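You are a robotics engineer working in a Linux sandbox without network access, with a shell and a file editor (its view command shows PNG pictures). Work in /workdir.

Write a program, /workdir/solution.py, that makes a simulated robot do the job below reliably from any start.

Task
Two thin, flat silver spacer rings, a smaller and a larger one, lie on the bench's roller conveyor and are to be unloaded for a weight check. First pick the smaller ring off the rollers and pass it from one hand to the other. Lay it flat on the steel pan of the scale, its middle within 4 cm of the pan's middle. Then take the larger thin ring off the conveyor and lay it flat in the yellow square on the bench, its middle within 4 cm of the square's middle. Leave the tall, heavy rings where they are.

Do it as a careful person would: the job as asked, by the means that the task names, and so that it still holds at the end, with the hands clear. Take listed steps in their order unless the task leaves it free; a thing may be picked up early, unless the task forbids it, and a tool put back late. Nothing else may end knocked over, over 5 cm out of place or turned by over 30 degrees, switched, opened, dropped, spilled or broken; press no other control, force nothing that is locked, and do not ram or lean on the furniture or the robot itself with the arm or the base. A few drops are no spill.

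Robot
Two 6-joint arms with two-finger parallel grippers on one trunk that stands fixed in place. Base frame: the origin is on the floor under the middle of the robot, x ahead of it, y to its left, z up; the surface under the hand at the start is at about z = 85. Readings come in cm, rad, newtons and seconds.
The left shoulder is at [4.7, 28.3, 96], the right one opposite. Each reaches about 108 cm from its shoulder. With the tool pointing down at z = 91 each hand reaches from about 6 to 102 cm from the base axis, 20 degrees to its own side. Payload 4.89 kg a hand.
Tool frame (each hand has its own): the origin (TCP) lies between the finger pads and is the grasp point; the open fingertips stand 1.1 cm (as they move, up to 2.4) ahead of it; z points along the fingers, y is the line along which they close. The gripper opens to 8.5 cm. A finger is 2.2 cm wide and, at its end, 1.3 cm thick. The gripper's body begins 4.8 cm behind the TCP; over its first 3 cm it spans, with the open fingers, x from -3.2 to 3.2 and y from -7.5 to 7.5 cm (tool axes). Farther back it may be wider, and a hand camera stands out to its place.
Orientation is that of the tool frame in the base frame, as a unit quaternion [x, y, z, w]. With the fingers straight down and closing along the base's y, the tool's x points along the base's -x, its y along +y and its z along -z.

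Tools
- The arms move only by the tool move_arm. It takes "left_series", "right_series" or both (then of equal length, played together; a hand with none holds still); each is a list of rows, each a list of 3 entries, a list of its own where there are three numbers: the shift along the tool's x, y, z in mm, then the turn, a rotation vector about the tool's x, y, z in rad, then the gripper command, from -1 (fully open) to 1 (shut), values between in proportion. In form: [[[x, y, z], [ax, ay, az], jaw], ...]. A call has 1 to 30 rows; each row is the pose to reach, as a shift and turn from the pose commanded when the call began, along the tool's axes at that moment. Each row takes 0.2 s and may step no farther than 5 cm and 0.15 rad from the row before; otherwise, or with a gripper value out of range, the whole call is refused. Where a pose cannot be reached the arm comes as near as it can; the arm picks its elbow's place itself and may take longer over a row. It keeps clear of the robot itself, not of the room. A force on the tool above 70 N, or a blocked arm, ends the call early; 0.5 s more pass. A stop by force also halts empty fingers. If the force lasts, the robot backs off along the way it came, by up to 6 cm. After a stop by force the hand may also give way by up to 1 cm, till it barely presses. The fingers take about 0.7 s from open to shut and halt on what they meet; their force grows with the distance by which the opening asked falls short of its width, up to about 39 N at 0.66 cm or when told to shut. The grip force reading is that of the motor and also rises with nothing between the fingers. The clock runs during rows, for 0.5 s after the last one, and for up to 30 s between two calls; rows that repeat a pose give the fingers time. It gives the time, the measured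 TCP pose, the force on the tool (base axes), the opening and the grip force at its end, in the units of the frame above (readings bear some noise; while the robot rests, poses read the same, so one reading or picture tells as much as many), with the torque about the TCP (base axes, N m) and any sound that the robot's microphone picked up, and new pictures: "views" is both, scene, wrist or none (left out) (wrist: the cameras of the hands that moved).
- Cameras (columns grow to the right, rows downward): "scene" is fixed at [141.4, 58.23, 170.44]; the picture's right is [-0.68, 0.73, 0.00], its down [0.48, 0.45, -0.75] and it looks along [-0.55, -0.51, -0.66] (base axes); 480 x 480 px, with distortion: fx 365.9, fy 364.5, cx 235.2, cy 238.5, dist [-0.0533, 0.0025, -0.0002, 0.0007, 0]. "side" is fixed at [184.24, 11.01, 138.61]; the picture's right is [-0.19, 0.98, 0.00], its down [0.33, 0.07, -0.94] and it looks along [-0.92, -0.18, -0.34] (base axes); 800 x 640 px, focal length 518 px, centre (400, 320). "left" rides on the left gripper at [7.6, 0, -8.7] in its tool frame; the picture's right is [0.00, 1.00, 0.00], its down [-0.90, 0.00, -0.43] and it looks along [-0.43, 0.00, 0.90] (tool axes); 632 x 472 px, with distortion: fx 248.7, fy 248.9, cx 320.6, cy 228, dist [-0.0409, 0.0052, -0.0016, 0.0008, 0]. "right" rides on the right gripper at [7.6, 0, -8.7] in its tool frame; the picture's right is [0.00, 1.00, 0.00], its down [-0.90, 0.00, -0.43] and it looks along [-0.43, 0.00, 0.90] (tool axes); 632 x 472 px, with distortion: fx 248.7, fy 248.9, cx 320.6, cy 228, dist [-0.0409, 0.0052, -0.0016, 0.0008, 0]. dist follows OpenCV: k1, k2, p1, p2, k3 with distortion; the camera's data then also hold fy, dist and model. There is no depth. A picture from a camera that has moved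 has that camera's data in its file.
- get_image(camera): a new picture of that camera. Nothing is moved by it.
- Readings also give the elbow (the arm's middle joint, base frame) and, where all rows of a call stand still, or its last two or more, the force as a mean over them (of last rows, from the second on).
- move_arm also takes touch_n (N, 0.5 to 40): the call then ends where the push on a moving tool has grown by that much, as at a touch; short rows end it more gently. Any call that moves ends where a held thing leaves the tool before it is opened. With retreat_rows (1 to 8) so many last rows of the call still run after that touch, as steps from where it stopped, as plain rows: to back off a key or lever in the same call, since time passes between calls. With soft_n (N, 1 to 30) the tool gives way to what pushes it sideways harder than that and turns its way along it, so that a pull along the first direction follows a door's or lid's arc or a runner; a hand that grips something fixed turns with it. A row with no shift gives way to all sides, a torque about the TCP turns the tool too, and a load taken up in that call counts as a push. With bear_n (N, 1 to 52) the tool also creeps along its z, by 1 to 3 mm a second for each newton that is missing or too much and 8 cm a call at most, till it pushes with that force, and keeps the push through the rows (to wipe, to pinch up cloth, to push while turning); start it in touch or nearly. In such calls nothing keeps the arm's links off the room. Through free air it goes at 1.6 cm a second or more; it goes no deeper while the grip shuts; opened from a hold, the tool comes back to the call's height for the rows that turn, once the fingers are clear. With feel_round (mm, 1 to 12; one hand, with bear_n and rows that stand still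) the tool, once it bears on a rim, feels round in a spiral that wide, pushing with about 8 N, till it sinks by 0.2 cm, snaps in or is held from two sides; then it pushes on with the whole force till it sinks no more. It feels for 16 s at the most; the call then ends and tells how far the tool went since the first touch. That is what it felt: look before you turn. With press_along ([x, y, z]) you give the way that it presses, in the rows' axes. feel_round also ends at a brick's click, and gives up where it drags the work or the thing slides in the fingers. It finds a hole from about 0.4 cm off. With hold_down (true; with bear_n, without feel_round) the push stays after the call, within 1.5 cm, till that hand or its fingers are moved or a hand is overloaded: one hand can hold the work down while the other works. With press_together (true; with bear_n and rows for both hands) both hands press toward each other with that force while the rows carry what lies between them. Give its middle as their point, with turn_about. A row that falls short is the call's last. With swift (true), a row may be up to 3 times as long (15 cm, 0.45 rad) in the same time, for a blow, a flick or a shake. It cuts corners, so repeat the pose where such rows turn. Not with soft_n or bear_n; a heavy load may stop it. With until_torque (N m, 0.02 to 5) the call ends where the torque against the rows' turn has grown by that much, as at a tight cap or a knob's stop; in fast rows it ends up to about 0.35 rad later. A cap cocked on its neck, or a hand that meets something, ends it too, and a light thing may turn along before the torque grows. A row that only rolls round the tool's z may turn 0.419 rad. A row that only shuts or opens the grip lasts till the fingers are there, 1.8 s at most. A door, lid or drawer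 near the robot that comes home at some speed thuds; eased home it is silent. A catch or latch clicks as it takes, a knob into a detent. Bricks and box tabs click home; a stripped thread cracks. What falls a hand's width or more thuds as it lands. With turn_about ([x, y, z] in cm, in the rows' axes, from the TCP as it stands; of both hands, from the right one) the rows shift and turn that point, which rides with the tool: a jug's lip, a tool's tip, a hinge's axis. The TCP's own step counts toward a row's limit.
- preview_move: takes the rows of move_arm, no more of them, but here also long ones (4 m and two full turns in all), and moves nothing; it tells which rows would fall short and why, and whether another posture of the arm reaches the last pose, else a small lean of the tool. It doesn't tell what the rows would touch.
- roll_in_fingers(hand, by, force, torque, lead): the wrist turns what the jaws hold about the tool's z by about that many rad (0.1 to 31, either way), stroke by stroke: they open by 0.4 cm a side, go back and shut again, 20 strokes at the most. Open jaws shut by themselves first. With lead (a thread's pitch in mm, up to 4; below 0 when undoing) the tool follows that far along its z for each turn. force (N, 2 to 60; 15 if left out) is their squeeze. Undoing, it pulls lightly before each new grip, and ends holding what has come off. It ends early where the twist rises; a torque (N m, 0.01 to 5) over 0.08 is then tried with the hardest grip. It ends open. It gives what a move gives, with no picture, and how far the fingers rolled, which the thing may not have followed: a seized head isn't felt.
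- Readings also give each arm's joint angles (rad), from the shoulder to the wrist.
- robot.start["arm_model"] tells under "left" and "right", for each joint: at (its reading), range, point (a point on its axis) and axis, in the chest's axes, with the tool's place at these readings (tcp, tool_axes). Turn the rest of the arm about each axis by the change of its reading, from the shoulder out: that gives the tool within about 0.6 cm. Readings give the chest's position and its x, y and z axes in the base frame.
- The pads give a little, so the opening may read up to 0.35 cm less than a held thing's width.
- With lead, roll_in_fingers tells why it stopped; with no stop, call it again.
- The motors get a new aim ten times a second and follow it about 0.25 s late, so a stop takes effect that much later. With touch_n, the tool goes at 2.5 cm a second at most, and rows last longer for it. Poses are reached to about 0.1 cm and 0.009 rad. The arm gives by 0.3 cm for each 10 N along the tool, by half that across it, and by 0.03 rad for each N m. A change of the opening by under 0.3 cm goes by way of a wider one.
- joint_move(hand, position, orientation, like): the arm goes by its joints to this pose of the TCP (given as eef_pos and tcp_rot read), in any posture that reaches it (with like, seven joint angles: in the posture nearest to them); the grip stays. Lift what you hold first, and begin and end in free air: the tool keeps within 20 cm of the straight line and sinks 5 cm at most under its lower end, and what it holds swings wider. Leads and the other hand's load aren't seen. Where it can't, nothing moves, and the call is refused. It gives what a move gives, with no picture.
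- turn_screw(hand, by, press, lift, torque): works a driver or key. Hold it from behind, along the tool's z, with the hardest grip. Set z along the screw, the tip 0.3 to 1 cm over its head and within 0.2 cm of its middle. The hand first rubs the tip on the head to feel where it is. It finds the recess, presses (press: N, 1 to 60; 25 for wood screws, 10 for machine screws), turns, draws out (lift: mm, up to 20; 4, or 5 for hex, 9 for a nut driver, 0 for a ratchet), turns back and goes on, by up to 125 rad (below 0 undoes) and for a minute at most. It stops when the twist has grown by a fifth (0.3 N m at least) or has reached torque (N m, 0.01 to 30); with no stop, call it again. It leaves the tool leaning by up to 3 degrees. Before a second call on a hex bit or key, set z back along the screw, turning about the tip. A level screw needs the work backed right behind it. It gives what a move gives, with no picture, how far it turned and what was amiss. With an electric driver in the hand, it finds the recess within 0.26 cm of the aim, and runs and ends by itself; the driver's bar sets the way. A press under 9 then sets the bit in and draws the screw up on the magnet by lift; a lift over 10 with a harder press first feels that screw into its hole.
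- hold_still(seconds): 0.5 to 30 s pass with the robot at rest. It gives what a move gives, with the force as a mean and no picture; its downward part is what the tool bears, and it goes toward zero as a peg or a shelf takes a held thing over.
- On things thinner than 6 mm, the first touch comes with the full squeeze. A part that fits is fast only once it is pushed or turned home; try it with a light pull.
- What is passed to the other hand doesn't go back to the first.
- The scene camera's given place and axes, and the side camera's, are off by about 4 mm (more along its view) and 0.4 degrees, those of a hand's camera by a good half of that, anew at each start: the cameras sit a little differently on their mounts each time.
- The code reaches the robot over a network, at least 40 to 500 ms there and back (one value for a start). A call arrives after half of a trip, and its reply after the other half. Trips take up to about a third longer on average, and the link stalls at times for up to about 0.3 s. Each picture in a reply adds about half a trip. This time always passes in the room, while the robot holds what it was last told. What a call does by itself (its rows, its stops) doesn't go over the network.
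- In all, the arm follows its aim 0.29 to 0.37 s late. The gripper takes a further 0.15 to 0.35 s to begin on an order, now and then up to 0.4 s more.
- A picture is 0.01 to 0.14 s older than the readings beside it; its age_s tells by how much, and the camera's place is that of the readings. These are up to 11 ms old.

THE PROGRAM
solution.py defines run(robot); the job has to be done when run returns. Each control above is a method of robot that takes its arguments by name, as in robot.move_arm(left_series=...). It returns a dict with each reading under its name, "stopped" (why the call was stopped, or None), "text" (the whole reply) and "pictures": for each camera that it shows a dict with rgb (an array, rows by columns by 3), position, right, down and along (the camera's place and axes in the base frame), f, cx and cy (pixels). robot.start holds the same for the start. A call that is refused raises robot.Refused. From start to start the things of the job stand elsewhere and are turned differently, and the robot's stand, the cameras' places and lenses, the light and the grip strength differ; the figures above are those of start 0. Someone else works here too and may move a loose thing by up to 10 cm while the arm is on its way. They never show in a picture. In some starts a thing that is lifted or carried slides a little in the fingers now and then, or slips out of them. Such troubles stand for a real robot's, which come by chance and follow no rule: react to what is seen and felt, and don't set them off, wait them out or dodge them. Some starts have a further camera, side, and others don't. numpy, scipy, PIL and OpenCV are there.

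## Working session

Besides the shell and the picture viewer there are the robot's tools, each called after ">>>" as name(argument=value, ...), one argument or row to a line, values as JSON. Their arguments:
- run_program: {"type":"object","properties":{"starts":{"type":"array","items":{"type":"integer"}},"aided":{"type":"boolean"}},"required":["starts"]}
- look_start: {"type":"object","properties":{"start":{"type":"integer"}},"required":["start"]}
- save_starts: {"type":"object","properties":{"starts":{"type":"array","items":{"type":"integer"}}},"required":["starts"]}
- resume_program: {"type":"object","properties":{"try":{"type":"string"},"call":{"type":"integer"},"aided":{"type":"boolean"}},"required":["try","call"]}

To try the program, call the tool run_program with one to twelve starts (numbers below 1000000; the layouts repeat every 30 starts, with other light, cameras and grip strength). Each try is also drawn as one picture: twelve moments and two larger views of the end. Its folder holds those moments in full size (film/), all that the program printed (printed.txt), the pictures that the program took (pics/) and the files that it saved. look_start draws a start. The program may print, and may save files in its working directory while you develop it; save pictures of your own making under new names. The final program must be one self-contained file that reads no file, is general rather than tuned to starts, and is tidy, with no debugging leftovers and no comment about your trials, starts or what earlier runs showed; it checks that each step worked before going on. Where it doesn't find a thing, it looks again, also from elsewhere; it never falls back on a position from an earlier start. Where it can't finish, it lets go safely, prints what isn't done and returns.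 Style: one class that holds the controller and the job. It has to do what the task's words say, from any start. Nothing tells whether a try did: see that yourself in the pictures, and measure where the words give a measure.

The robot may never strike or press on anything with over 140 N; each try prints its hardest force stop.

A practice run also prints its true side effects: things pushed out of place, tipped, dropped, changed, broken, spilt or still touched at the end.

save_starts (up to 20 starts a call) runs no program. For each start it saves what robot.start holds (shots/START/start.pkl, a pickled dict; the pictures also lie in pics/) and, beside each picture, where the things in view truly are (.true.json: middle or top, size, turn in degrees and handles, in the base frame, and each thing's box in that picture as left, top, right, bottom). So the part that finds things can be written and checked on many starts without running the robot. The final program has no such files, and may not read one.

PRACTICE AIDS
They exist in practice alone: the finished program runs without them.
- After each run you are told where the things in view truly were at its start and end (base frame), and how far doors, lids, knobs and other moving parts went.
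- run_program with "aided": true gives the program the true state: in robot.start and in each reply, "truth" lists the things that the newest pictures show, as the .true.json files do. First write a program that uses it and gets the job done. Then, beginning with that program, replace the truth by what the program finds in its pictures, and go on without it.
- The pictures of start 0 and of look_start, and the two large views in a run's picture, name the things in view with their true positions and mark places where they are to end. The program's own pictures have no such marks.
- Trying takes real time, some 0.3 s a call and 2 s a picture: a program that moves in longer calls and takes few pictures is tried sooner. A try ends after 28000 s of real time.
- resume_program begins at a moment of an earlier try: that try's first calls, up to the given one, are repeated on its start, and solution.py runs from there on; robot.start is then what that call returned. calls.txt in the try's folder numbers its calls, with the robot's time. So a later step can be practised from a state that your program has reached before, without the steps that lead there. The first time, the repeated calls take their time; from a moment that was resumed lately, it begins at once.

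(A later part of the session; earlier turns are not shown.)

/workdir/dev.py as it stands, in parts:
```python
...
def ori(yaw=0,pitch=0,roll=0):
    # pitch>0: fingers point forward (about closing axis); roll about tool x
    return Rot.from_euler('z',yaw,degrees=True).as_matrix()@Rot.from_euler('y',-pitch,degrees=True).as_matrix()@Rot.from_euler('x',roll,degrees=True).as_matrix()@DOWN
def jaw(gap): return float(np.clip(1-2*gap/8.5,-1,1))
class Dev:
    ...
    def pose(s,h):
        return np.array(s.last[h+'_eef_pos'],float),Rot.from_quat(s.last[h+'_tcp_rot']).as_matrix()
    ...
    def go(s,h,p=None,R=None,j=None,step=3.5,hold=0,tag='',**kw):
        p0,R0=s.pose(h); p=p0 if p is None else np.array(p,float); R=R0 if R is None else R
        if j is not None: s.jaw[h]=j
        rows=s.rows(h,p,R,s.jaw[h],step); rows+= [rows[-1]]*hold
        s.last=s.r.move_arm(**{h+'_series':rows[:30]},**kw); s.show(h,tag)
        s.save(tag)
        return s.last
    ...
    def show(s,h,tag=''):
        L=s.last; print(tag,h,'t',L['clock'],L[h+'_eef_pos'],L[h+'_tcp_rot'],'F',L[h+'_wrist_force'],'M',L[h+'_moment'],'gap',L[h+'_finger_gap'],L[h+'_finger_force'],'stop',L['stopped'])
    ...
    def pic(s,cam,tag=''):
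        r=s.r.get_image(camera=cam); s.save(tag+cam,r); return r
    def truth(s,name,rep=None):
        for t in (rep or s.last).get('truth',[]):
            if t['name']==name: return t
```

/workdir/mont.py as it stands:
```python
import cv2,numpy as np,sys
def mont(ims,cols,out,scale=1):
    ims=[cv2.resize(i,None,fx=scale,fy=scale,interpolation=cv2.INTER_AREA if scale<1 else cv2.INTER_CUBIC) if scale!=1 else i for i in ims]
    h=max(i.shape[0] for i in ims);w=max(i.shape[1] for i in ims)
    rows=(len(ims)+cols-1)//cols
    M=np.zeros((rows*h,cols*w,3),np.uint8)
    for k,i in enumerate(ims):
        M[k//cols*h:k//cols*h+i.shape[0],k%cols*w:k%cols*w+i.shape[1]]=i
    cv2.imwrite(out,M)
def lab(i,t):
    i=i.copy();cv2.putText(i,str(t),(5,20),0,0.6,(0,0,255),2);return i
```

>>> run_program(
  starts=[0],
  aided=true,
)

```text
start 0: the program ran to its end; ended at 48 s after 20 calls; force stops 0; side effects: spacer is still touched; picture: runs/003_start0/film.png
truly, at the start (base frame, cm): small spacer ring middle [91.5, 29.0, 91.4], turned -95.0 degrees; scale pan top [89.5, -53.5, 91.0], turned -90.0 degrees; large spacer ring middle [92.8, 45.8, 91.4], turned -97.0 degrees; yellow square top [84.0, -14.0, 85.0], turned -90.0 degrees; track start button middle [71.0, 8.7, 91.7], slid to -0.0 (shut 0.0, open 0.4); track stop button middle [76.5, 8.7, 91.7], slid to -0.0 (shut 0.0, open 0.4); track direction switch middle [83.5, 8.7, 92.3], turned to 0.0 degrees (shut 0.0, open 70.0)
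truly, at the end (base frame, cm): small spacer ring middle [62.1, 6.9, 101.6], turned -102.0 degrees; scale pan top [89.5, -53.5, 91.0], turned -90.0 degrees; large spacer ring middle [92.8, 45.8, 91.4], turned -97.0 degrees; yellow square top [84.0, -14.0, 85.0], turned -90.0 degrees; track start button middle [71.0, 8.7, 91.7], slid to -0.0 (shut 0.0, open 0.4); track stop button middle [76.5, 8.7, 91.7], slid to -0.0 (shut 0.0, open 0.4); track direction switch middle [83.5, 8.7, 92.3], turned to 0.0 degrees (shut 0.0, open 70.0); thirty-fourth bench conveyor roller middle [89.0, 19.5, 89.4], turned to 0.0 degrees (shut 0.0, open 360.0); track power switch middle [92.5, 8.7, 92.3], turned to 70.0 degrees (shut 0.0, open 70.0); thirty-third bench conveyor roller middle [89.0, 24.1, 89.4], turned to 0.0 degrees (shut 0.0, open 360.0); thirty-second bench conveyor roller middle [89.0, 28.6, 89.4], turned to 0.0 degrees (shut 0.0, open 360.0); thirty-first bench conveyor roller middle [89.0, 33.2, 89.4], turned to -0.0 degrees (shut 0.0, open 360.0); thirtieth bench conveyor roller middle [89.0, 37.8, 89.4], turned to -0.0 degrees (shut 0.0, open 360.0); track emergency switch middle [102.0, 9.5, 93.9], slid to 0.0 (shut 0.0, open 0.8); twenty-ninth bench conveyor roller middle [89.0, 42.4, 89.4], turned to 0.0 degrees (shut 0.0, open 360.0)
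truly, parts that move: track start button slides from 0 (shut) to 4 (open) mm: -0 at the start, -0 to -0 on the way, -0 at the end; track stop button slides from 0 (shut) to 4 (open) mm: -0 at the start, -0 to -0 on the way, -0 at the end; track direction switch turns from 0 (shut) to 70 (open) degrees: 0 at the start, 0 to 0 on the way, 0 at the end; tool drawer slides from 0 (shut) to 380 (open) mm: 0 at the start, 0 to 0 on the way, 0 at the end; glove drawer slides from 0 (shut) to 380 (open) mm: 0 at the start, 0 to 0 on the way, 0 at the end; twenty-ninth bench conveyor roller turns from 0 (shut) to 360 (open) degrees: 0 at the start, 0 to 0 on the way, 0 at the end; thirtieth bench conveyor roller turns from 0 (shut) to 360 (open) degrees: -0 at the start, -0 to -0 on the way, -0 at the end; twenty-eighth bench conveyor roller turns from 0 (shut) to 360 (open) degrees: -0 at the start, -0 to -0 on the way, -0 at the end
47
right_finger_force: 0.1
right_joint angles: [0.07, 0.161, 0.0, 1.358, 1.691, 1.588, 0.065]
right_elbow: [12.59, -40.84, 138.31]
left joints allow a turn about the tool's z of: [2.793, -3.142]
chest position: [-0.01, -0.01, 96.0]
chest axes: [[1.0, 0.0, -0.0001], [0.0, 1.0, 0.0], [0.0001, 0.0, 1.0]]
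near left t 25.2 [88.71, 34.47, 105.56] [-0.003, 0.991, 0.002, 0.132] F [1.1, -0.2, 0.1] M [0.0, 0.01, 0.01] gap 8.52 0.1 stop None
above left t 27.4 [91.09, 34.19, 97.78] [0.001, 0.991, -0.003, 0.133] F [-0.1, 0.2, -0.1] M [0.02, -0.02, 0.02] gap 4.05 0.0 stop None
down left t 30.0 [90.75, 34.5, 93.73] [0.002, 0.992, 0.001, 0.13] F [-0.6, -0.3, 0.0] M [0.01, 0.01, 0.0] gap 4.05 0.1 stop None
shut left t 32.3 [90.78, 34.48, 93.84] [0.0, 0.991, -0.002, 0.134] F [0.3, 0.6, 3.0] M [-0.14, -0.24, 0.08] gap 1.18 38.6 stop None
lift left t 35.3 [90.99, 34.33, 99.68] [-0.001, 0.992, 0.003, 0.126] F [-1.0, 0.1, -2.1] M [0.07, 0.04, 0.0] gap 1.18 38.8 stop None
clock: 35.3
left_eef_pos: [90.99, 34.33, 99.68]
left_tcp_rot: [-0.001, 0.992, 0.003, 0.126]
left_wrist_force: [-1.0, 0.1, -2.1]
left_mean force: [0.07, 0.05, -0.89]
left_moment: [0.07, 0.04, 0.0]
left_finger_gap: 1.18
left_finger_force: 38.8
left_joint angles: [-0.072, 0.773, 0.0, 0.946, 1.972, 1.559, -0.066]
left_elbow: [35.67, 43.46, 126.47]
right_eef_pos: [64.93, -24.88, 117.83]
right_tcp_rot: [-0.001, 0.996, -0.002, 0.086]
right_wrist_force: [0.2, -0.8, 0.3]
right_mean force: [-0.1, 0.08, 0.0]
right_moment: [0.01, 0.02, 0.0]
right_finger_gap: 8.47
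right_finger_force: 0.1
right_joint angles: [0.07, 0.161, 0.0, 1.358, 1.691, 1.588, 0.065]
right_elbow: [12.8, -40.83, 137.51]
left joints allow a turn about the tool's z of: [2.967, -3.142]
chest position: [-0.02, -0.01, 96.0]
chest axes: [[1.0, 0.0, 0.0], [0.0, 1.0, 0.0], [0.0, 0.0, 1.0]]
{'name': 'small spacer ring', 'centre': [91.1, 29.1, 97.1], 'size': [12.0, 11.7, 0.8], 'yaw': -102.0, 'tilt': 3, 'foot_top_z': [96.2, 98.0]}
mid left t 41.0 [61.93, 12.13, 104.24] [-0.002, 0.991, 0.0, 0.131] F [0.3, 0.5, -0.7] M [0.03, 0.0, 0.0] gap 1.18 39.1 stop None
{'name': 'small spacer ring', 'centre': [62.1, 6.9, 101.6], 'size': [12.0, 11.7, 0.8], 'yaw': -102.0, 'tilt': 3, 'foot_top_z': [100.8, 102.5]}
 left t 47.4 [61.93, 12.13, 104.23] [-0.002, 0.991, 0.0, 0.131] F [0.6, -0.1, -1.2] M [0.1, -0.01, -0.02] gap 1.18 39.1 stop None
{'name': 'small spacer ring', 'centre': [62.1, 6.9, 101.6], 'size': [12.0, 11.7, 0.8], 'yaw': -102.0, 'tilt': 3, 'foot_top_z': [100.8, 102.5]}
```

```bash
cd /workdir; ls runs/003_start0 runs/003_start0/*/; head -45 runs/003_start0/printed.txt | cut -c1-250; cat runs/003_start0/calls.txt | cut -c1-150| head -8
```

```text
runs/003_start0:
calls.txt
film
film.png
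pics
printed.txt
rep_00_rsurvey.pkl
rep_01_survey.pkl
rep_02_near.pkl
rep_03_above.pkl
rep_04_shut.pkl
rep_05_lift.pkl
rep_06_mid.pkl
rep_07_side.pkl
rep_08_left.pkl
solution.py

runs/003_start0/film/:
00_0s.png
01_6s.png
02_11s.png
03_11s.png
04_17s.png
05_23s.png
06_30s.png
07_35s.png
08_41s.png
09_41s.png
10_48s.png
11_48s.png

runs/003_start0/pics/:
000_left.json
000_left.png
000_right.json
000_right.png
000_scene.json
000_scene.png
000_side.json
000_side.png
013_right.json
013_right.png
014_left.json
014_left.png
016_left.json
016_left.png
017_left.json
017_left.png
020_left.json
020_left.png
021_left.json
021_left.png
021_scene.json
021_scene.png
022_left.json
022_left.png
022_scene.json
022_scene.png
023_side.json
023_side.png
026_left.json
026_left.png
<class 'list'> [{'name': 'small spacer ring', 'centre': [91.5, 29.0, 91.4], 'size': [12.0, 11.7, 0.8], 'yaw': -95.0, 'tilt': 0, 'foot_top_z': [91.0, 91.8]}, {'name': 'scale pan', 'top': [89.5, -53.5, 91.0], 'size': [32.0, 32.0], 'yaw': -90.0}, {'name
 right t 3.5 [55.04, -17.1, 90.01] [0.0, 1.0, 0.0, -0.002] F [0.7, 0.0, -0.6] M [-0.02, 0.0, -0.01] gap 0.02 28.7 stop None
touch0 right t 5.9 [54.98, -16.81, 87.38] [0.0, 1.0, 0.0, -0.002] F [0.4, 0.3, 1.3] M [0.01, -0.03, 0.06] gap 0.02 28.4 stop stopped in row 8 (right hand): the force on the tool changed by as much as was asked; the commanded pose now lies on the row'
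clock: 5.9
left_eef_pos: [50.5, 24.38, 115.72]
left_tcp_rot: [0.0, 1.0, 0.0, 0.0]
left_wrist_force: [-0.7, 0.6, -0.3]
left_moment: [0.01, 0.01, -0.01]
left_finger_gap: 8.52
left_finger_force: 0.0
left_joint angles: [0.094, -0.077, 0.0, 1.607, 1.531, 1.571, 0.093]
left_elbow: [2.67, 41.65, 138.3]
right_eef_pos: [54.98, -16.81, 87.38]
right_tcp_rot: [0.0, 1.0, 0.0, -0.002]
right_wrist_force: [0.4, 0.3, 1.3]
right_moment: [0.01, -0.03, 0.06]
right_finger_gap: 0.02
right_finger_force: 28.4
right_joint angles: [0.229, 0.314, 0.0, 1.941, 2.251, 1.571, 0.23]
right_elbow: [18.39, -38.09, 136.56]
right joints allow a turn about the tool's z of: [2.793, -3.142]
chest position: [-0.02, -0.01, 96.0]
chest axes: [[1.0, 0.0, 0.0], [0.0, 1.0, 0.0], [0.0, 0.0, 1.0]]
stopped in row 8 (right hand): the force on the tool changed by as much as was asked; the commanded pose now lies on the row's line, as far along as the tool got
 right t 7.0 [55.1, -17.19, 89.98] [0.0, 1.0, 0.0, 0.0] F [0.5, 0.5, -0.3] M [-0.03, 0.01, 0.05] gap 0.02 28.6 stop None
 right t 8.8 [54.92, -16.97, 89.94] [0.0, 1.0, 0.0, 0.0] F [-0.1, -0.3, 0.8] M [-0.01, 0.03, 0.0] gap 3.0 0.2 stop None
touch3 right t 11.1 [54.99, -17.01, 87.35] [0.0, 1.0, 0.0, 0.0] F [-0.2, 0.4, 0.4] M [0.01, -0.02, -0.02] gap 3.0 0.1 stop stopped in row 8 (right hand): the force on the tool changed by as much as was asked; the commanded pose now lies on the row's 
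 right t 12.2 [55.05, -16.95, 90.07] [0.0, 1.0, 0.001, 0.001] F [-1.2, 0.0, -0.8] M [-0.02, -0.02, -0.01] gap 3.0 0.1 stop None
 right t 14.1 [54.98, -17.02, 89.99] [0.0, 1.0, 0.001, 0.0] F [0.2, -0.1, -0.6] M [0.02, -0.04, -0.01] gap 5.0 0.0 stop None
touch5 right t 16.4 [54.85, -16.94, 87.1] [0.0, 1.0, 0.0, 0.0] F [-1.3, 0.1, 1.3] M [-0.05, 0.01, 0.02] gap 5.0 0.2 stop stopped in row 8 (right hand): the force on the tool changed by as much as was asked; the commanded pose now lies on the row's li
 right t 17.5 [55.03, -16.93, 90.04] [0.0, 1.0, 0.001, 0.001] F [-1.1, -0.3, 0.3] M [0.01, 0.0, 0.03] gap 5.0 0.1 stop None
rsurvey right t 20.2 [64.88, -24.96, 117.81] [-0.001, 0.996, -0.002, 0.086] F [0.6, 0.3, -0.3] M [-0.02, 0.03, 0.01] gap 8.47 0.0 stop None
survey left t 22.8 [71.76, 42.08, 118.0] [0.003, 0.992, 0.0, 0.128] F [-0.1, -0.2, -0.2] M [-0.03, 0.02, -0.02] gap 8.52 0.0 stop None
clock: 22.8
left_eef_pos: [71.76, 42.08, 118.0]
left_tcp_rot: [0.003, 0.992, 0.0, 0.128]
left_wrist_force: [-0.1, -0.2, -0.2]
left_moment: [-0.03, 0.02, -0.02]
left_finger_gap: 8.52
left_finger_force: 0.0
left_joint angles: [-0.229, 0.218, 0.0, 1.314, 1.782, 1.513, -0.225]
left_elbow: [15.22, 43.39, 137.59]
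right_eef_pos: [64.94, -24.87, 117.83]
right_tcp_rot: [-0.001, 0.996, -0.002, 0.086]
right_wrist_force: [-1.0, 0.3, 0.0]
1 3.5 s move_arm
2 5.9 s move_arm
3 7.0 s move_arm
4 8.8 s move_arm
5 11.1 s move_arm
6 12.2 s move_arm
7 14.1 s move_arm
8 16.4 s move_arm
```

View /workdir/runs/003_start0/film.png

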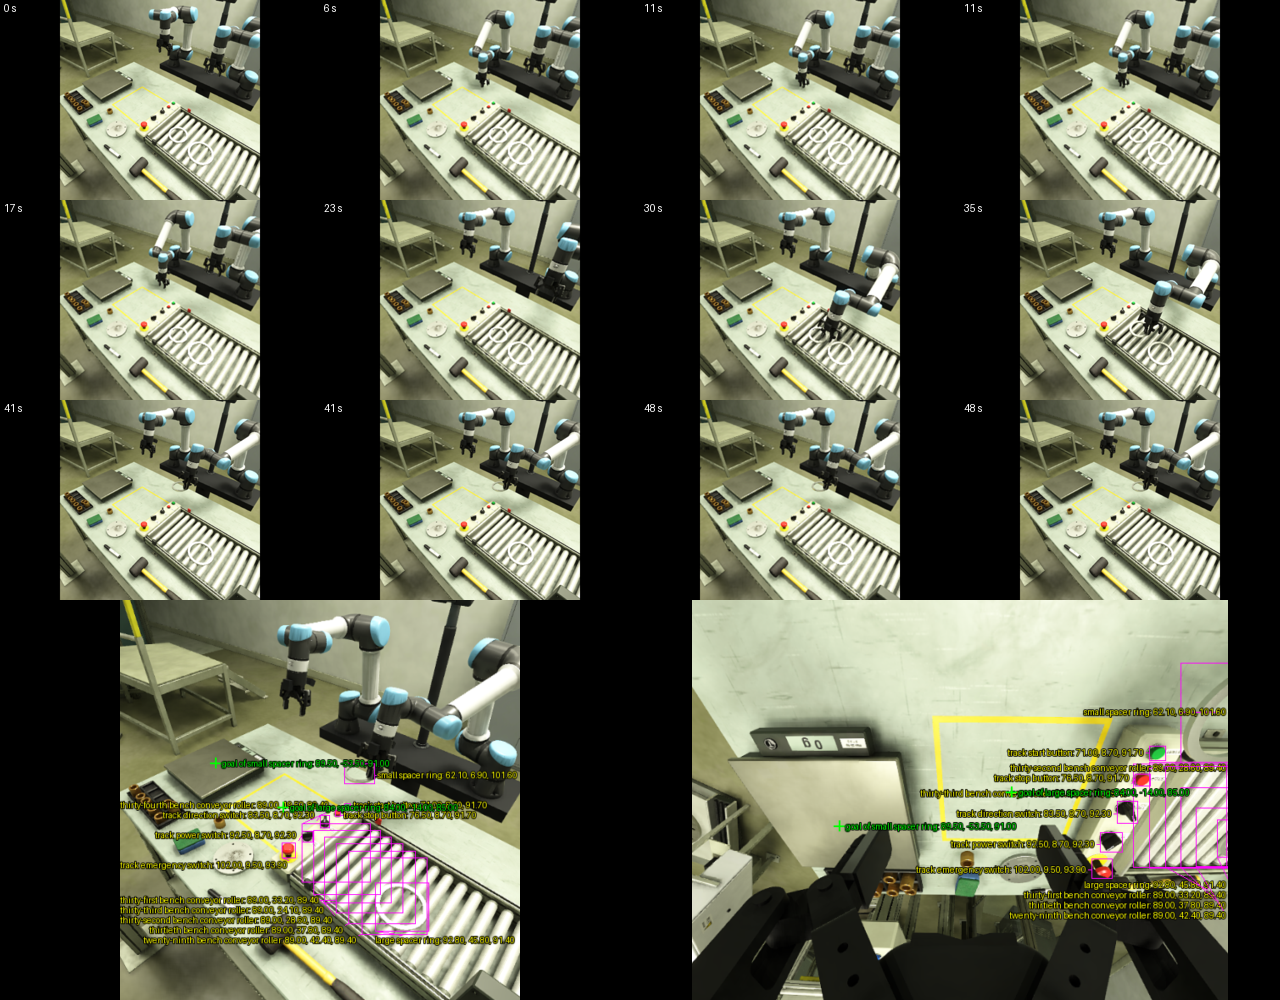

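```bash
cd /workdir; python3 -c "
from mont import *
mont([lab(cv2.imread(f'runs/003_start0/pics/{s}.png'),s) for s in ('014_left','016_left','017_left','020_left','021_left','022_left')],3,f'v/a.png')
"; cat runs/003_start0/pics/022_left.json
```

```text
{"position": [52.44, 12.13, 110.64], "right": [-0.0033, 1.0, 0.0003], "down": [0.7609, 0.0023, 0.6488], "along": [0.6488, 0.0024, -0.7609], "f": 248.7, "cx": 320.6, "cy": 228.0, "fy": 248.9, "dist": [-0.0409, 0.0052, -0.0016, 0.0008, 0], "model": "radial", "age_s": 0.027}
```

View /workdir/v/a.png

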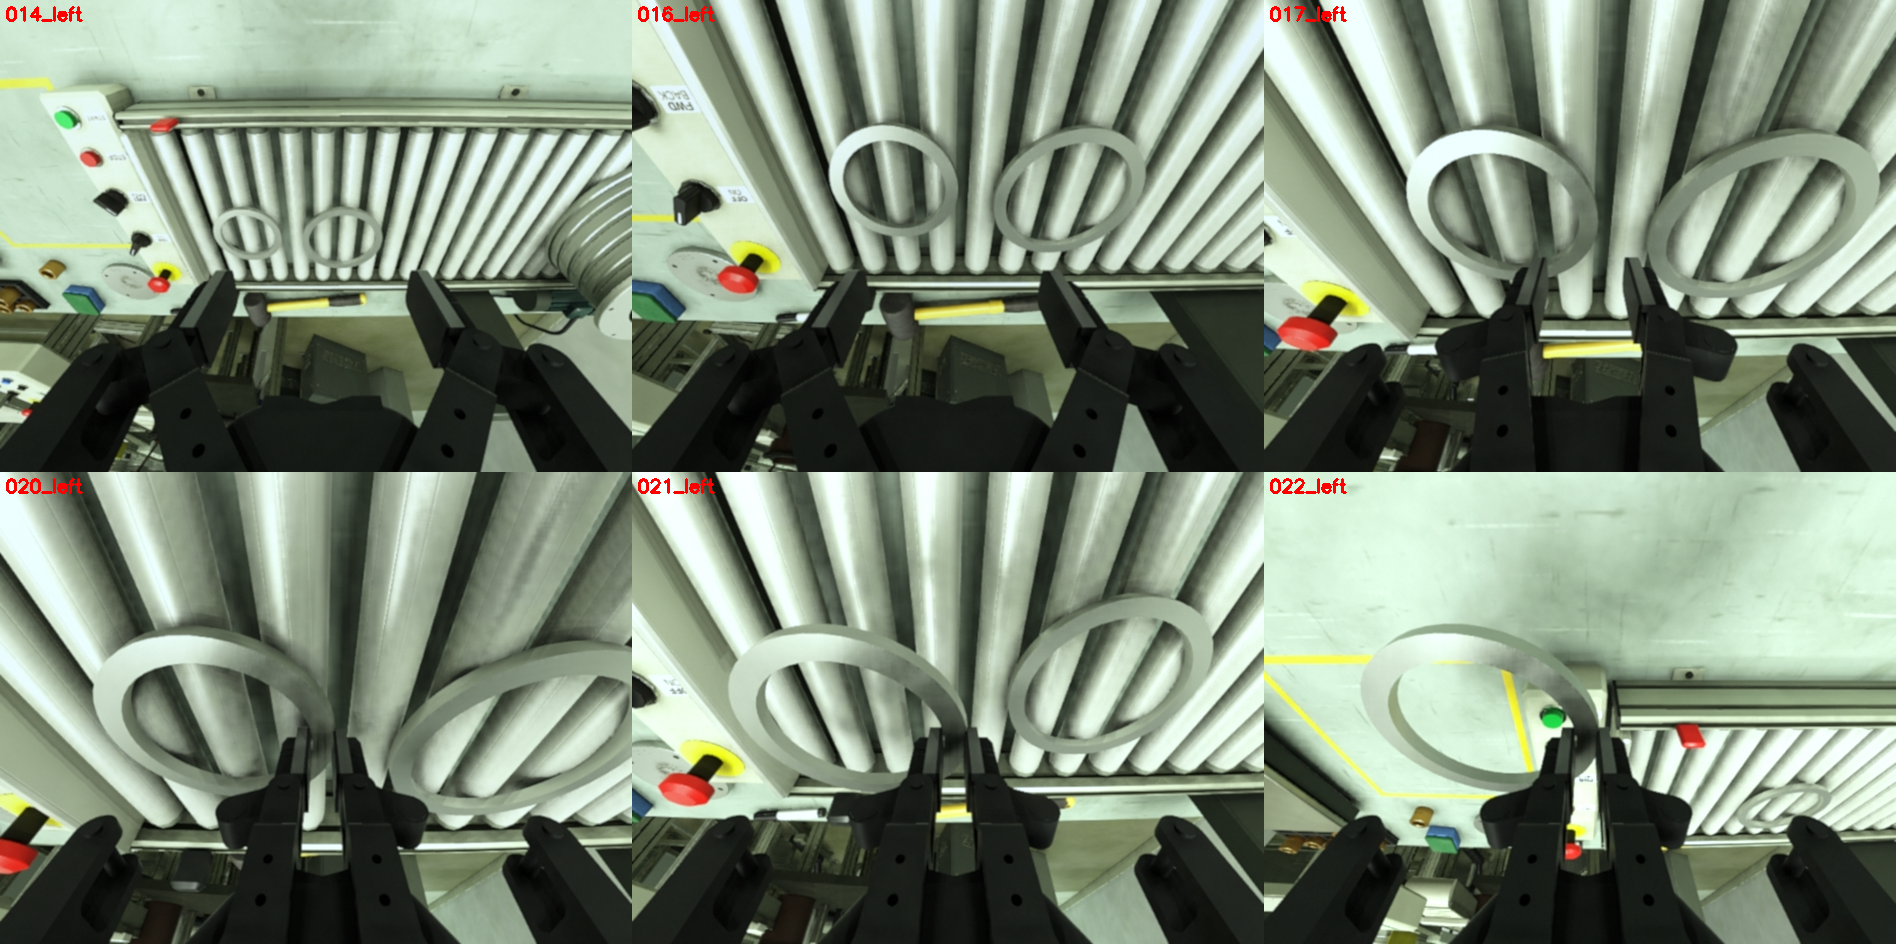

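```bash
cd /workdir; cat runs/003_start0/calls.txt | tail -5; cat > solution.py <<'E'
import sys; sys.path.insert(0,'/workdir')
from dev import *
def run(robot):
    d=Dev(robot)
    d.jaw['left']=1
    pl,Rl=d.pose('left'); tipl=pl+2.4*Rl[:,2]
    tip=tipl+[0,-10.7,-0.6]
    d.go('right',tip+[0,-12,12],ori(),jaw(3.6),hold=2)
    for pitch in (15,5,0,-5,-10,-15,-25):
      for roll in (0,8,-8):
        R=ori(0,pitch,roll)
        p=tip-2.4*R[:,2]
        rows=d.rows('right',p+[0,0,3],R,d.jaw['right'],n=8)+d.rows('right',p,R,d.jaw['right'],n=1)
        t=robot.preview_move(right_series=rows)
        print(pitch,roll,np.round(R[:,2],2),t['text'][-300:].replace('\n',' | '))
    print(t.keys())
E
```

```text
16 35.3 s move_arm
17 41.0 s move_arm
18 41.5 s get_image
19 47.4 s hold_still
20 47.6 s get_image
```

>>> resume_program(
  try="runs/003_start0",
  call=17,
  aided=true,
)

```text
start 0: the program ran to its end; ended at 48 s after 22 calls; force stops 0; side effects: spacer is still touched; picture: runs/004_start0/film.png
truly, at the start (base frame, cm): small spacer ring middle [91.5, 29.0, 91.4], turned -95.0 degrees; scale pan top [89.5, -53.5, 91.0], turned -90.0 degrees; large spacer ring middle [92.8, 45.8, 91.4], turned -97.0 degrees; yellow square top [84.0, -14.0, 85.0], turned -90.0 degrees; track start button middle [71.0, 8.7, 91.7], slid to -0.0 (shut 0.0, open 0.4); track stop button middle [76.5, 8.7, 91.7], slid to -0.0 (shut 0.0, open 0.4); track direction switch middle [83.5, 8.7, 92.3], turned to 0.0 degrees (shut 0.0, open 70.0)
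truly, at the end (base frame, cm): small spacer ring middle [62.4, 6.9, 101.9], turned -99.0 degrees; scale pan top [89.5, -53.5, 91.0], turned -90.0 degrees; large spacer ring middle [92.8, 45.8, 91.4], turned -97.0 degrees; yellow square top [84.0, -14.0, 85.0], turned -90.0 degrees; track start button middle [71.0, 8.7, 91.7], slid to -0.0 (shut 0.0, open 0.4); track stop button middle [76.5, 8.7, 91.7], slid to -0.0 (shut 0.0, open 0.4); track direction switch middle [83.5, 8.7, 92.3], turned to 0.0 degrees (shut 0.0, open 70.0); thirty-fourth bench conveyor roller middle [89.0, 19.5, 89.4], turned to 0.0 degrees (shut 0.0, open 360.0); track power switch middle [92.5, 8.7, 92.3], turned to 70.0 degrees (shut 0.0, open 70.0); thirty-third bench conveyor roller middle [89.0, 24.1, 89.4], turned to -0.0 degrees (shut 0.0, open 360.0); thirty-second bench conveyor roller middle [89.0, 28.6, 89.4], turned to -0.0 degrees (shut 0.0, open 360.0); thirty-first bench conveyor roller middle [89.0, 33.2, 89.4], turned to -0.0 degrees (shut 0.0, open 360.0); thirtieth bench conveyor roller middle [89.0, 37.8, 89.4], turned to -0.0 degrees (shut 0.0, open 360.0); track emergency switch middle [102.0, 9.5, 93.9], slid to 0.0 (shut 0.0, open 0.8); twenty-ninth bench conveyor roller middle [89.0, 42.4, 89.4], turned to 0.0 degrees (shut 0.0, open 360.0)
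truly, parts that move: track start button slides from 0 (shut) to 4 (open) mm: -0 at the start, -0 to -0 on the way, -0 at the end; track stop button slides from 0 (shut) to 4 (open) mm: -0 at the start, -0 to -0 on the way, -0 at the end; track direction switch turns from 0 (shut) to 70 (open) degrees: 0 at the start, 0 to 0 on the way, 0 at the end; tool drawer slides from 0 (shut) to 380 (open) mm: 0 at the start, 0 to 0 on the way, 0 at the end; glove drawer slides from 0 (shut) to 380 (open) mm: 0 at the start, 0 to 0 on the way, 0 at the end; twenty-ninth bench conveyor roller turns from 0 (shut) to 360 (open) degrees: 0 at the start, 0 to 0 on the way, 0 at the end; thirtieth bench conveyor roller turns from 0 (shut) to 360 (open) degrees: -0 at the start, -0 to -0 on the way, -0 at the end; twenty-eighth bench conveyor roller turns from 0 (shut) to 360 (open) degrees: -0 at the start, -0 to -0 on the way, -0 at the end
 right t 43.0 [62.93, -10.55, 113.27] [0.0, 1.0, -0.002, 0.0] F [-0.2, 0.6, 0.5] M [0.05, 0.01, 0.0] gap 3.64 0.1 stop None
15 0 [ 0.26  0.   -0.97] every row is in reach
15 8 [ 0.26  0.14 -0.96] every row is in reach
15 -8 [ 0.26 -0.14 -0.96] right hand would fall short: row 8, 9 (row 8: the arm would meet the other arm; short by 1.4 cm and 0.035 rad; no clear posture reaches the last pose from here; it does with the tool turned by [0.017, 0.262, -0.035] rad about the base axes)
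5 0 [ 0.09  0.   -1.  ] every row is in reach
5 8 [ 0.09  0.14 -0.99] every row is in reach
5 -8 [ 0.09 -0.14 -0.99] right hand would fall short: row 9 (row 9: the arm would meet the other arm; short by 3.1 cm and 0.0 rad; no clear posture reaches the last pose from here; it does with the tool turned by [0.0, 0.262, -0.035] rad about the base axes)
0 0 [ 0.  0. -1.] every row is in reach
0 8 [ 0.    0.14 -0.99] every row is in reach
0 -8 [ 0.   -0.14 -0.99] every row is in reach
-5 0 [-0.09  0.   -1.  ] every row is in reach
-5 8 [-0.09  0.14 -0.99] every row is in reach
-5 -8 [-0.09 -0.14 -0.99] every row is in reach
-10 0 [-0.17  0.   -0.98] every row is in reach
-10 8 [-0.17  0.14 -0.98] every row is in reach
-10 -8 [-0.17 -0.14 -0.98] every row is in reach
-15 0 [-0.26  0.   -0.97] every row is in reach
-15 8 [-0.26  0.14 -0.96] every row is in reach
-15 -8 [-0.26 -0.14 -0.96] every row is in reach
-25 0 [-0.42  0.   -0.91] every row is in reach
-25 8 [-0.42  0.14 -0.9 ] every row is in reach
-25 -8 [-0.42 -0.14 -0.9 ] every row is in reach
dict_keys(['stopped', 'text', 'every row is in reach', 'truth', 'pictures'])
```

```bash
cd /workdir; cat > solution.py <<'E'
import sys; sys.path.insert(0,'/workdir')
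from dev import *
def run(robot):
    d=Dev(robot)
    d.jaw['left']=1
    r=d.pic('left'); t=d.truth('small spacer ring',r); print(t)
    c=np.array(t['centre'])
    pl,Rl=d.pose('left'); tipl=pl+2.4*Rl[:,2]
    u=c-tipl; u[2]=0; u/=np.linalg.norm(u)
    tip=c+5.4*u+[0,0,-0.45]
    R=ori(np.degrees(np.arctan2(u[0],-u[1])),-12)
    p=tip-2.4*R[:,2]
    d.go('right',p+[0,-8,6],R,jaw(3.6),hold=2,views='wrist',tag='look')
    d.go('right',p+[0,0,3.5],R,step=1,hold=2,views='wrist',tag='above',touch_n=4)
    d.go('right',p,R,step=.5,hold=2,touch_n=3,tag='down'); d.show('left')
    d.go('right',j=1,hold=3,tag='shut',views='both'); d.show('left')
    print(d.truth('small spacer ring'))
    d.pic('side'); d.pic('left')
    d.go('left',j=jaw(3.6),hold=3,tag='open'); d.show('right')
    pl,Rl=d.pose('left')
    d.go('left',pl+[0,0,4],step=1,tag='up',touch_n=4)
    d.go('left',pl+[-3,22,10],tag='away')
    r=d.pic('right'); t=d.truth('small spacer ring',r); print(t)
    pr,Rr=d.pose('right'); off=Rr.T@(np.array(t['centre'])-pr)
    R=ori(-70,-12)
    goal=np.array([89.5,-53.5,91.4])
    d.go('right',goal+[-5,25,8]-R@off,R,step=2.5,views='wrist',tag='way')
    d.go('right',goal+[0,0,3]-R@off,R,step=2.5,views='wrist',tag='pan')
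    print(d.truth('small spacer ring'))
    d.go('right',goal+[0,0,-1]-R@off,R,step=.3,touch_n=2,views='wrist',tag='set')
    print(d.truth('small spacer ring'))
    d.go('right',j=jaw(3.6),hold=3,tag='open')
    pr,Rr=d.pose('right')
    d.go('right',pr+[0,0,4],step=1,views='wrist',tag='up')
    print(d.truth('small spacer ring'))
    d.go('right',goal+[-10,0,26],ori(0,5),-1,views='both',tag='check')
E
```

```text
(no output)
```

>>> resume_program(
  try="runs/003_start0",
  call=17,
  aided=true,
)

```text
start 0: the program ran to its end; ended at 80 s after 17 calls; force stops 0; side effects: none; picture: runs/005_start0/film.png
truly, at the start (base frame, cm): small spacer ring middle [91.5, 29.0, 91.4], turned -95.0 degrees; scale pan top [89.5, -53.5, 91.0], turned -90.0 degrees; large spacer ring middle [92.8, 45.8, 91.4], turned -97.0 degrees; yellow square top [84.0, -14.0, 85.0], turned -90.0 degrees; track start button middle [71.0, 8.7, 91.7], slid to -0.0 (shut 0.0, open 0.4); track stop button middle [76.5, 8.7, 91.7], slid to -0.0 (shut 0.0, open 0.4); track direction switch middle [83.5, 8.7, 92.3], turned to 0.0 degrees (shut 0.0, open 70.0)
truly, at the end (base frame, cm): small spacer ring middle [70.8, -4.9, 85.4], turned -128.0 degrees; scale pan top [89.5, -53.5, 91.0], turned -90.0 degrees; large spacer ring middle [92.8, 45.8, 91.4], turned -97.0 degrees; yellow square top [84.0, -14.0, 85.0], turned -90.0 degrees; bench scale middle [87.2, -53.5, 88.0], turned -90.0 degrees; tare button middle [70.7, -61.0, 89.2], slid to -0.0 (shut 0.0, open 0.2); track start button middle [71.0, 8.7, 91.7], slid to -0.0 (shut 0.0, open 0.4); track stop button middle [76.5, 8.7, 91.7], slid to -0.0 (shut 0.0, open 0.4); thirty-first bench conveyor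 roller middle [89.0, 33.2, 89.4], turned to -0.0 degrees (shut 0.0, open 360.0); thirtieth bench conveyor roller middle [89.0, 37.8, 89.4], turned to -0.0 degrees (shut 0.0, open 360.0); thirty-second bench conveyor roller middle [89.0, 28.6, 89.4], turned to -0.0 degrees (shut 0.0, open 360.0); twenty-ninth bench conveyor roller middle [89.0, 42.4, 89.4], turned to 0.0 degrees (shut 0.0, open 360.0); thirty-third bench conveyor roller middle [89.0, 24.1, 89.4], turned to -0.0 degrees (shut 0.0, open 360.0); twenty-eighth bench conveyor roller middle [89.0, 46.9, 89.4], turned to -0.0 degrees (shut 0.0, open 360.0); thirty-fourth bench conveyor roller middle [89.0, 19.5, 89.4], turned to 0.0 degrees (shut 0.0, open 360.0); track direction switch middle [83.5, 8.7, 92.3], turned to 0.0 degrees (shut 0.0, open 70.0)
truly, parts that move: track start button slides from 0 (shut) to 4 (open) mm: -0 at the start, -0 to -0 on the way, -0 at the end; track stop button slides from 0 (shut) to 4 (open) mm: -0 at the start, -0 to -0 on the way, -0 at the end; track direction switch turns from 0 (shut) to 70 (open) degrees: 0 at the start, 0 to 0 on the way, 0 at the end; thirty-fourth bench conveyor roller turns from 0 (shut) to 360 (open) degrees: 0 at the start, 0 to 0 on the way, 0 at the end; track power switch turns from 0 (shut) to 70 (open) degrees: 70 at the start, 70 to 70 on the way, 70 at the end; thirty-third bench conveyor roller turns from 0 (shut) to 360 (open) degrees: -0 at the start, -0 to -0 on the way, -0 at the end; thirty-second bench conveyor roller turns from 0 (shut) to 360 (open) degrees: -0 at the start, -0 to -0 on the way, -0 at the end; thirty-first bench conveyor roller turns from 0 (shut) to 360 (open) degrees: -0 at the start, -0 to -0 on the way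, -0 at the end
] F [-0.1, 1.0, -0.2] M [0.08, 0.01, 0.07] gap 1.36 38.7 stop None
 left t 53.7 [61.92, 12.1, 104.25] [0.001, 0.992, -0.001, 0.13] F [0.0, -2.2, -0.7] M [-0.01, 0.0, -0.03] gap 1.35 38.4 stop None
{'name': 'small spacer ring', 'centre': [62.4, 6.8, 101.9], 'size': [12.0, 11.7, 0.8], 'yaw': -99.0, 'tilt': 0, 'foot_top_z': [101.5, 102.4]}
open left t 56.7 [61.92, 12.11, 104.25] [0.001, 0.992, -0.001, 0.13] F [0.4, -0.6, -0.7] M [0.04, -0.03, 0.0] gap 3.64 0.1 stop None
 right t 56.7 [62.68, 1.54, 103.78] [0.009, 0.995, -0.002, -0.103] F [0.4, -1.0, -0.3] M [-0.02, 0.04, 0.02] gap 1.36 38.2 stop None
up left t 59.2 [61.87, 12.05, 108.09] [0.001, 0.992, -0.001, 0.13] F [0.1, -0.3, -0.3] M [-0.01, -0.02, -0.03] gap 3.64 0.1 stop None
away left t 61.5 [59.01, 34.59, 114.12] [0.001, 0.992, -0.002, 0.13] F [-0.7, 0.2, -0.2] M [-0.03, 0.01, 0.02] gap 3.64 0.2 stop None
{'name': 'small spacer ring', 'centre': [62.4, 6.8, 101.9], 'size': [12.0, 11.7, 0.8], 'yaw': -99.0, 'tilt': 0, 'foot_top_z': [101.5, 102.3]}
way right t 64.7 [73.32, -18.6, 102.21] [0.374, 0.921, 0.041, -0.099] F [-1.3, 0.4, 1.2] M [-0.15, -0.09, 0.02] gap 0.01 31.9 stop stopped in row 12 (right hand): the held thing left the tool; the commanded pose is now the measured one
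pan right t 68.9 [84.8, -55.6, 95.88] [0.569, 0.816, 0.061, -0.086] F [0.2, -0.3, 0.7] M [0.0, -0.01, -0.03] gap 0.01 31.4 stop None
{'name': 'small spacer ring', 'centre': [70.8, -4.9, 85.4], 'size': [12.0, 11.7, 0.8], 'yaw': -128.0, 'tilt': 0, 'foot_top_z': [85.0, 85.8]}
set right t 72.0 [84.68, -55.43, 93.57] [0.569, 0.816, 0.06, -0.085] F [-0.2, 0.6, 1.0] M [0.02, 0.01, -0.01] gap 0.01 30.6 stop stopped in row 11 (right hand): the force on the tool changed by as much as was asked; the commanded pose now lies on the row's line, as far along as the tool got
{'name': 'small spacer ring', 'centre': [70.8, -4.9, 85.4], 'size': [12.0, 11.7, 0.8], 'yaw': -128.0, 'tilt': 0, 'foot_top_z': [85.0, 85.8]}
open right t 74.4 [84.68, -55.44, 93.58] [0.569, 0.816, 0.06, -0.085] F [0.0, -0.1, 0.1] M [0.02, 0.0, -0.01] gap 3.61 0.1 stop None
up right t 76.1 [84.69, -55.42, 97.68] [0.569, 0.816, 0.06, -0.085] F [0.4, 0.6, 0.3] M [0.0, -0.02, -0.01] gap 3.61 0.0 stop None
{'name': 'small spacer ring', 'centre': [70.8, -4.9, 85.4], 'size': [12.0, 11.7, 0.8], 'yaw': -128.0, 'tilt': 0, 'foot_top_z': [85.0, 85.8]}
check right t 79.3 [79.41, -53.53, 117.44] [0.001, 0.999, 0.001, 0.042] F [-0.1, -1.4, -1.0] M [0.0, -0.05, 0.01] gap 8.53 0.1 stop None
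```

```bash
cd /workdir; head -8 runs/005_start0/printed.txt | cut -c1-220; ls runs/005_start0/pics/*.png; python3 -c "
from mont import *
import glob
fs=[f for f in sorted(glob.glob('runs/005_start0/pics/*.png')) if '000' not in f]
ims=[]
for f in fs:
    i=cv2.imread(f)
    if 'side' in f: i=cv2.resize(i[140:400,240:590],(632,470),interpolation=cv2.INTER_CUBIC)
    ims.append(lab(i,f[-14:]))
mont(ims,4,f'v/a.png',.75)
"
```

```text
{'name': 'small spacer ring', 'centre': [62.4, 6.9, 102.0], 'size': [12.0, 11.7, 0.8], 'yaw': -99.0, 'tilt': 0, 'foot_top_z': [101.5, 102.4]}
look right t 43.6 [63.19, -6.47, 109.81] [0.014, 0.995, 0.001, -0.102] F [-0.2, 0.6, 0.5] M [0.05, 0.01, 0.0] gap 3.64 0.1 stop None
above right t 48.3 [62.61, 1.41, 107.57] [0.013, 0.994, 0.0, -0.108] F [-0.1, 0.4, 0.9] M [0.0, 0.02, -0.02] gap 3.64 0.0 stop None
down right t 51.4 [62.69, 1.54, 103.81] [0.009, 0.994, 0.002, -0.105] F [-0.6, -0.3, -0.3] M [0.01, -0.01, -0.02] gap 3.64 0.1 stop None
 left t 51.4 [61.91, 12.14, 104.25] [0.001, 0.992, 0.0, 0.129] F [-0.4, -1.6, -1.4] M [0.04, 0.0, -0.02] gap 1.35 39.0 stop None
shut right t 53.7 [62.67, 1.58, 103.81] [0.008, 0.995, -0.001, -0.103] F [-0.1, 1.0, -0.2] M [0.08, 0.01, 0.07] gap 1.36 38.7 stop None
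 left t 53.7 [61.92, 12.1, 104.25] [0.001, 0.992, -0.001, 0.13] F [0.0, -2.2, -0.7] M [-0.01, 0.0, -0.03] gap 1.35 38.4 stop None
{'name': 'small spacer ring', 'centre': [62.4, 6.8, 101.9], 'size': [12.0, 11.7, 0.8], 'yaw': -99.0, 'tilt': 0, 'foot_top_z': [101.5, 102.4]}
runs/005_start0/pics/025_left.png
runs/005_start0/pics/025_scene.png
runs/005_start0/pics/026_left.png
runs/005_start0/pics/027_right.png
runs/005_start0/pics/028_right.png
runs/005_start0/pics/031_right.png
runs/005_start0/pics/031_scene.png
runs/005_start0/pics/032_side.png
runs/005_start0/pics/033_left.png
runs/005_start0/pics/038_right.png
runs/005_start0/pics/039_right.png
runs/005_start0/pics/041_right.png
runs/005_start0/pics/042_right.png
runs/005_start0/pics/045_right.png
runs/005_start0/pics/046_right.png
runs/005_start0/pics/046_scene.png
```

View /workdir/v/a.png

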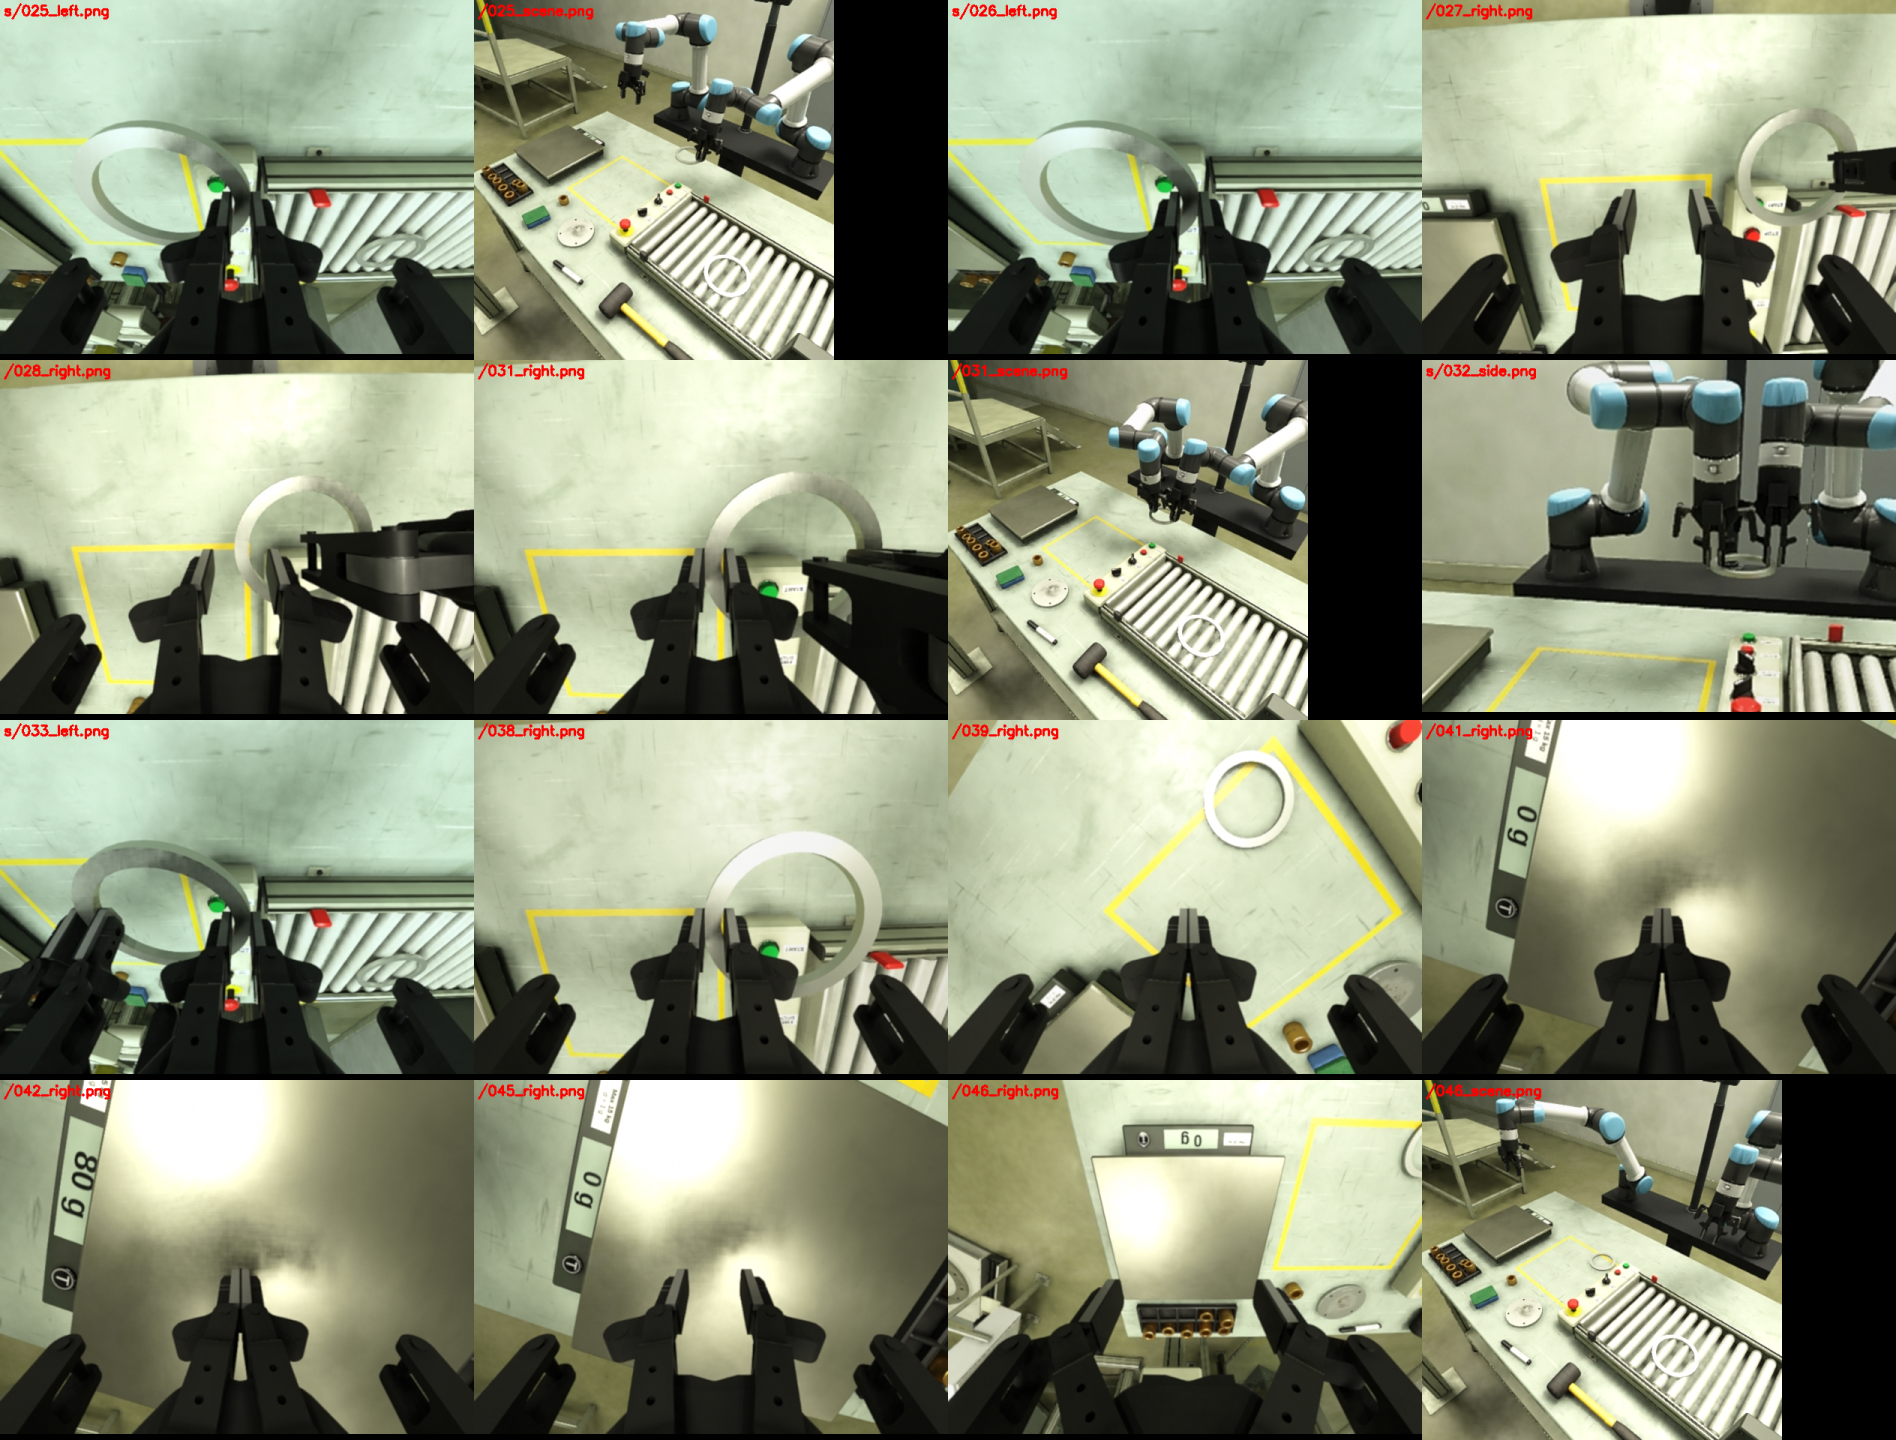

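```bash
cd /workdir; cat runs/005_start0/calls.txt | tail -18; cat > solution.py <<'E'
import sys; sys.path.insert(0,'/workdir')
from dev import *
def run(robot):
    d=Dev(robot)
    d.jaw['right']=1
    def st():
        t=d.truth('small spacer ring'); pr,Rr=d.pose('right')
        if t: print('   off',np.round(Rr.T@(np.array(t['centre'])-pr),2),t['tilt'],t['yaw'])
    pr,Rr=d.pose('right')
    for k in range(8):
        d.go('right',[60,-10-(k%2)*20,92+(k%3)*2],ori(-70*(k%2),-12),step=1.5 if k<4 else 4.5,views='wrist'); st()
        if d.last['right_finger_gap']<.5: break
E
```

```text
17 40.4 s move_arm
18 40.9 s get_image
19 43.6 s move_arm
20 48.3 s move_arm
21 51.4 s move_arm
22 53.7 s move_arm
23 54.1 s get_image
24 54.5 s get_image
25 56.7 s move_arm
26 59.2 s move_arm
27 61.5 s move_arm
28 61.7 s get_image
29 64.7 s move_arm
30 68.9 s move_arm
31 72.0 s move_arm
32 74.4 s move_arm
33 76.1 s move_arm
34 79.3 s move_arm
```

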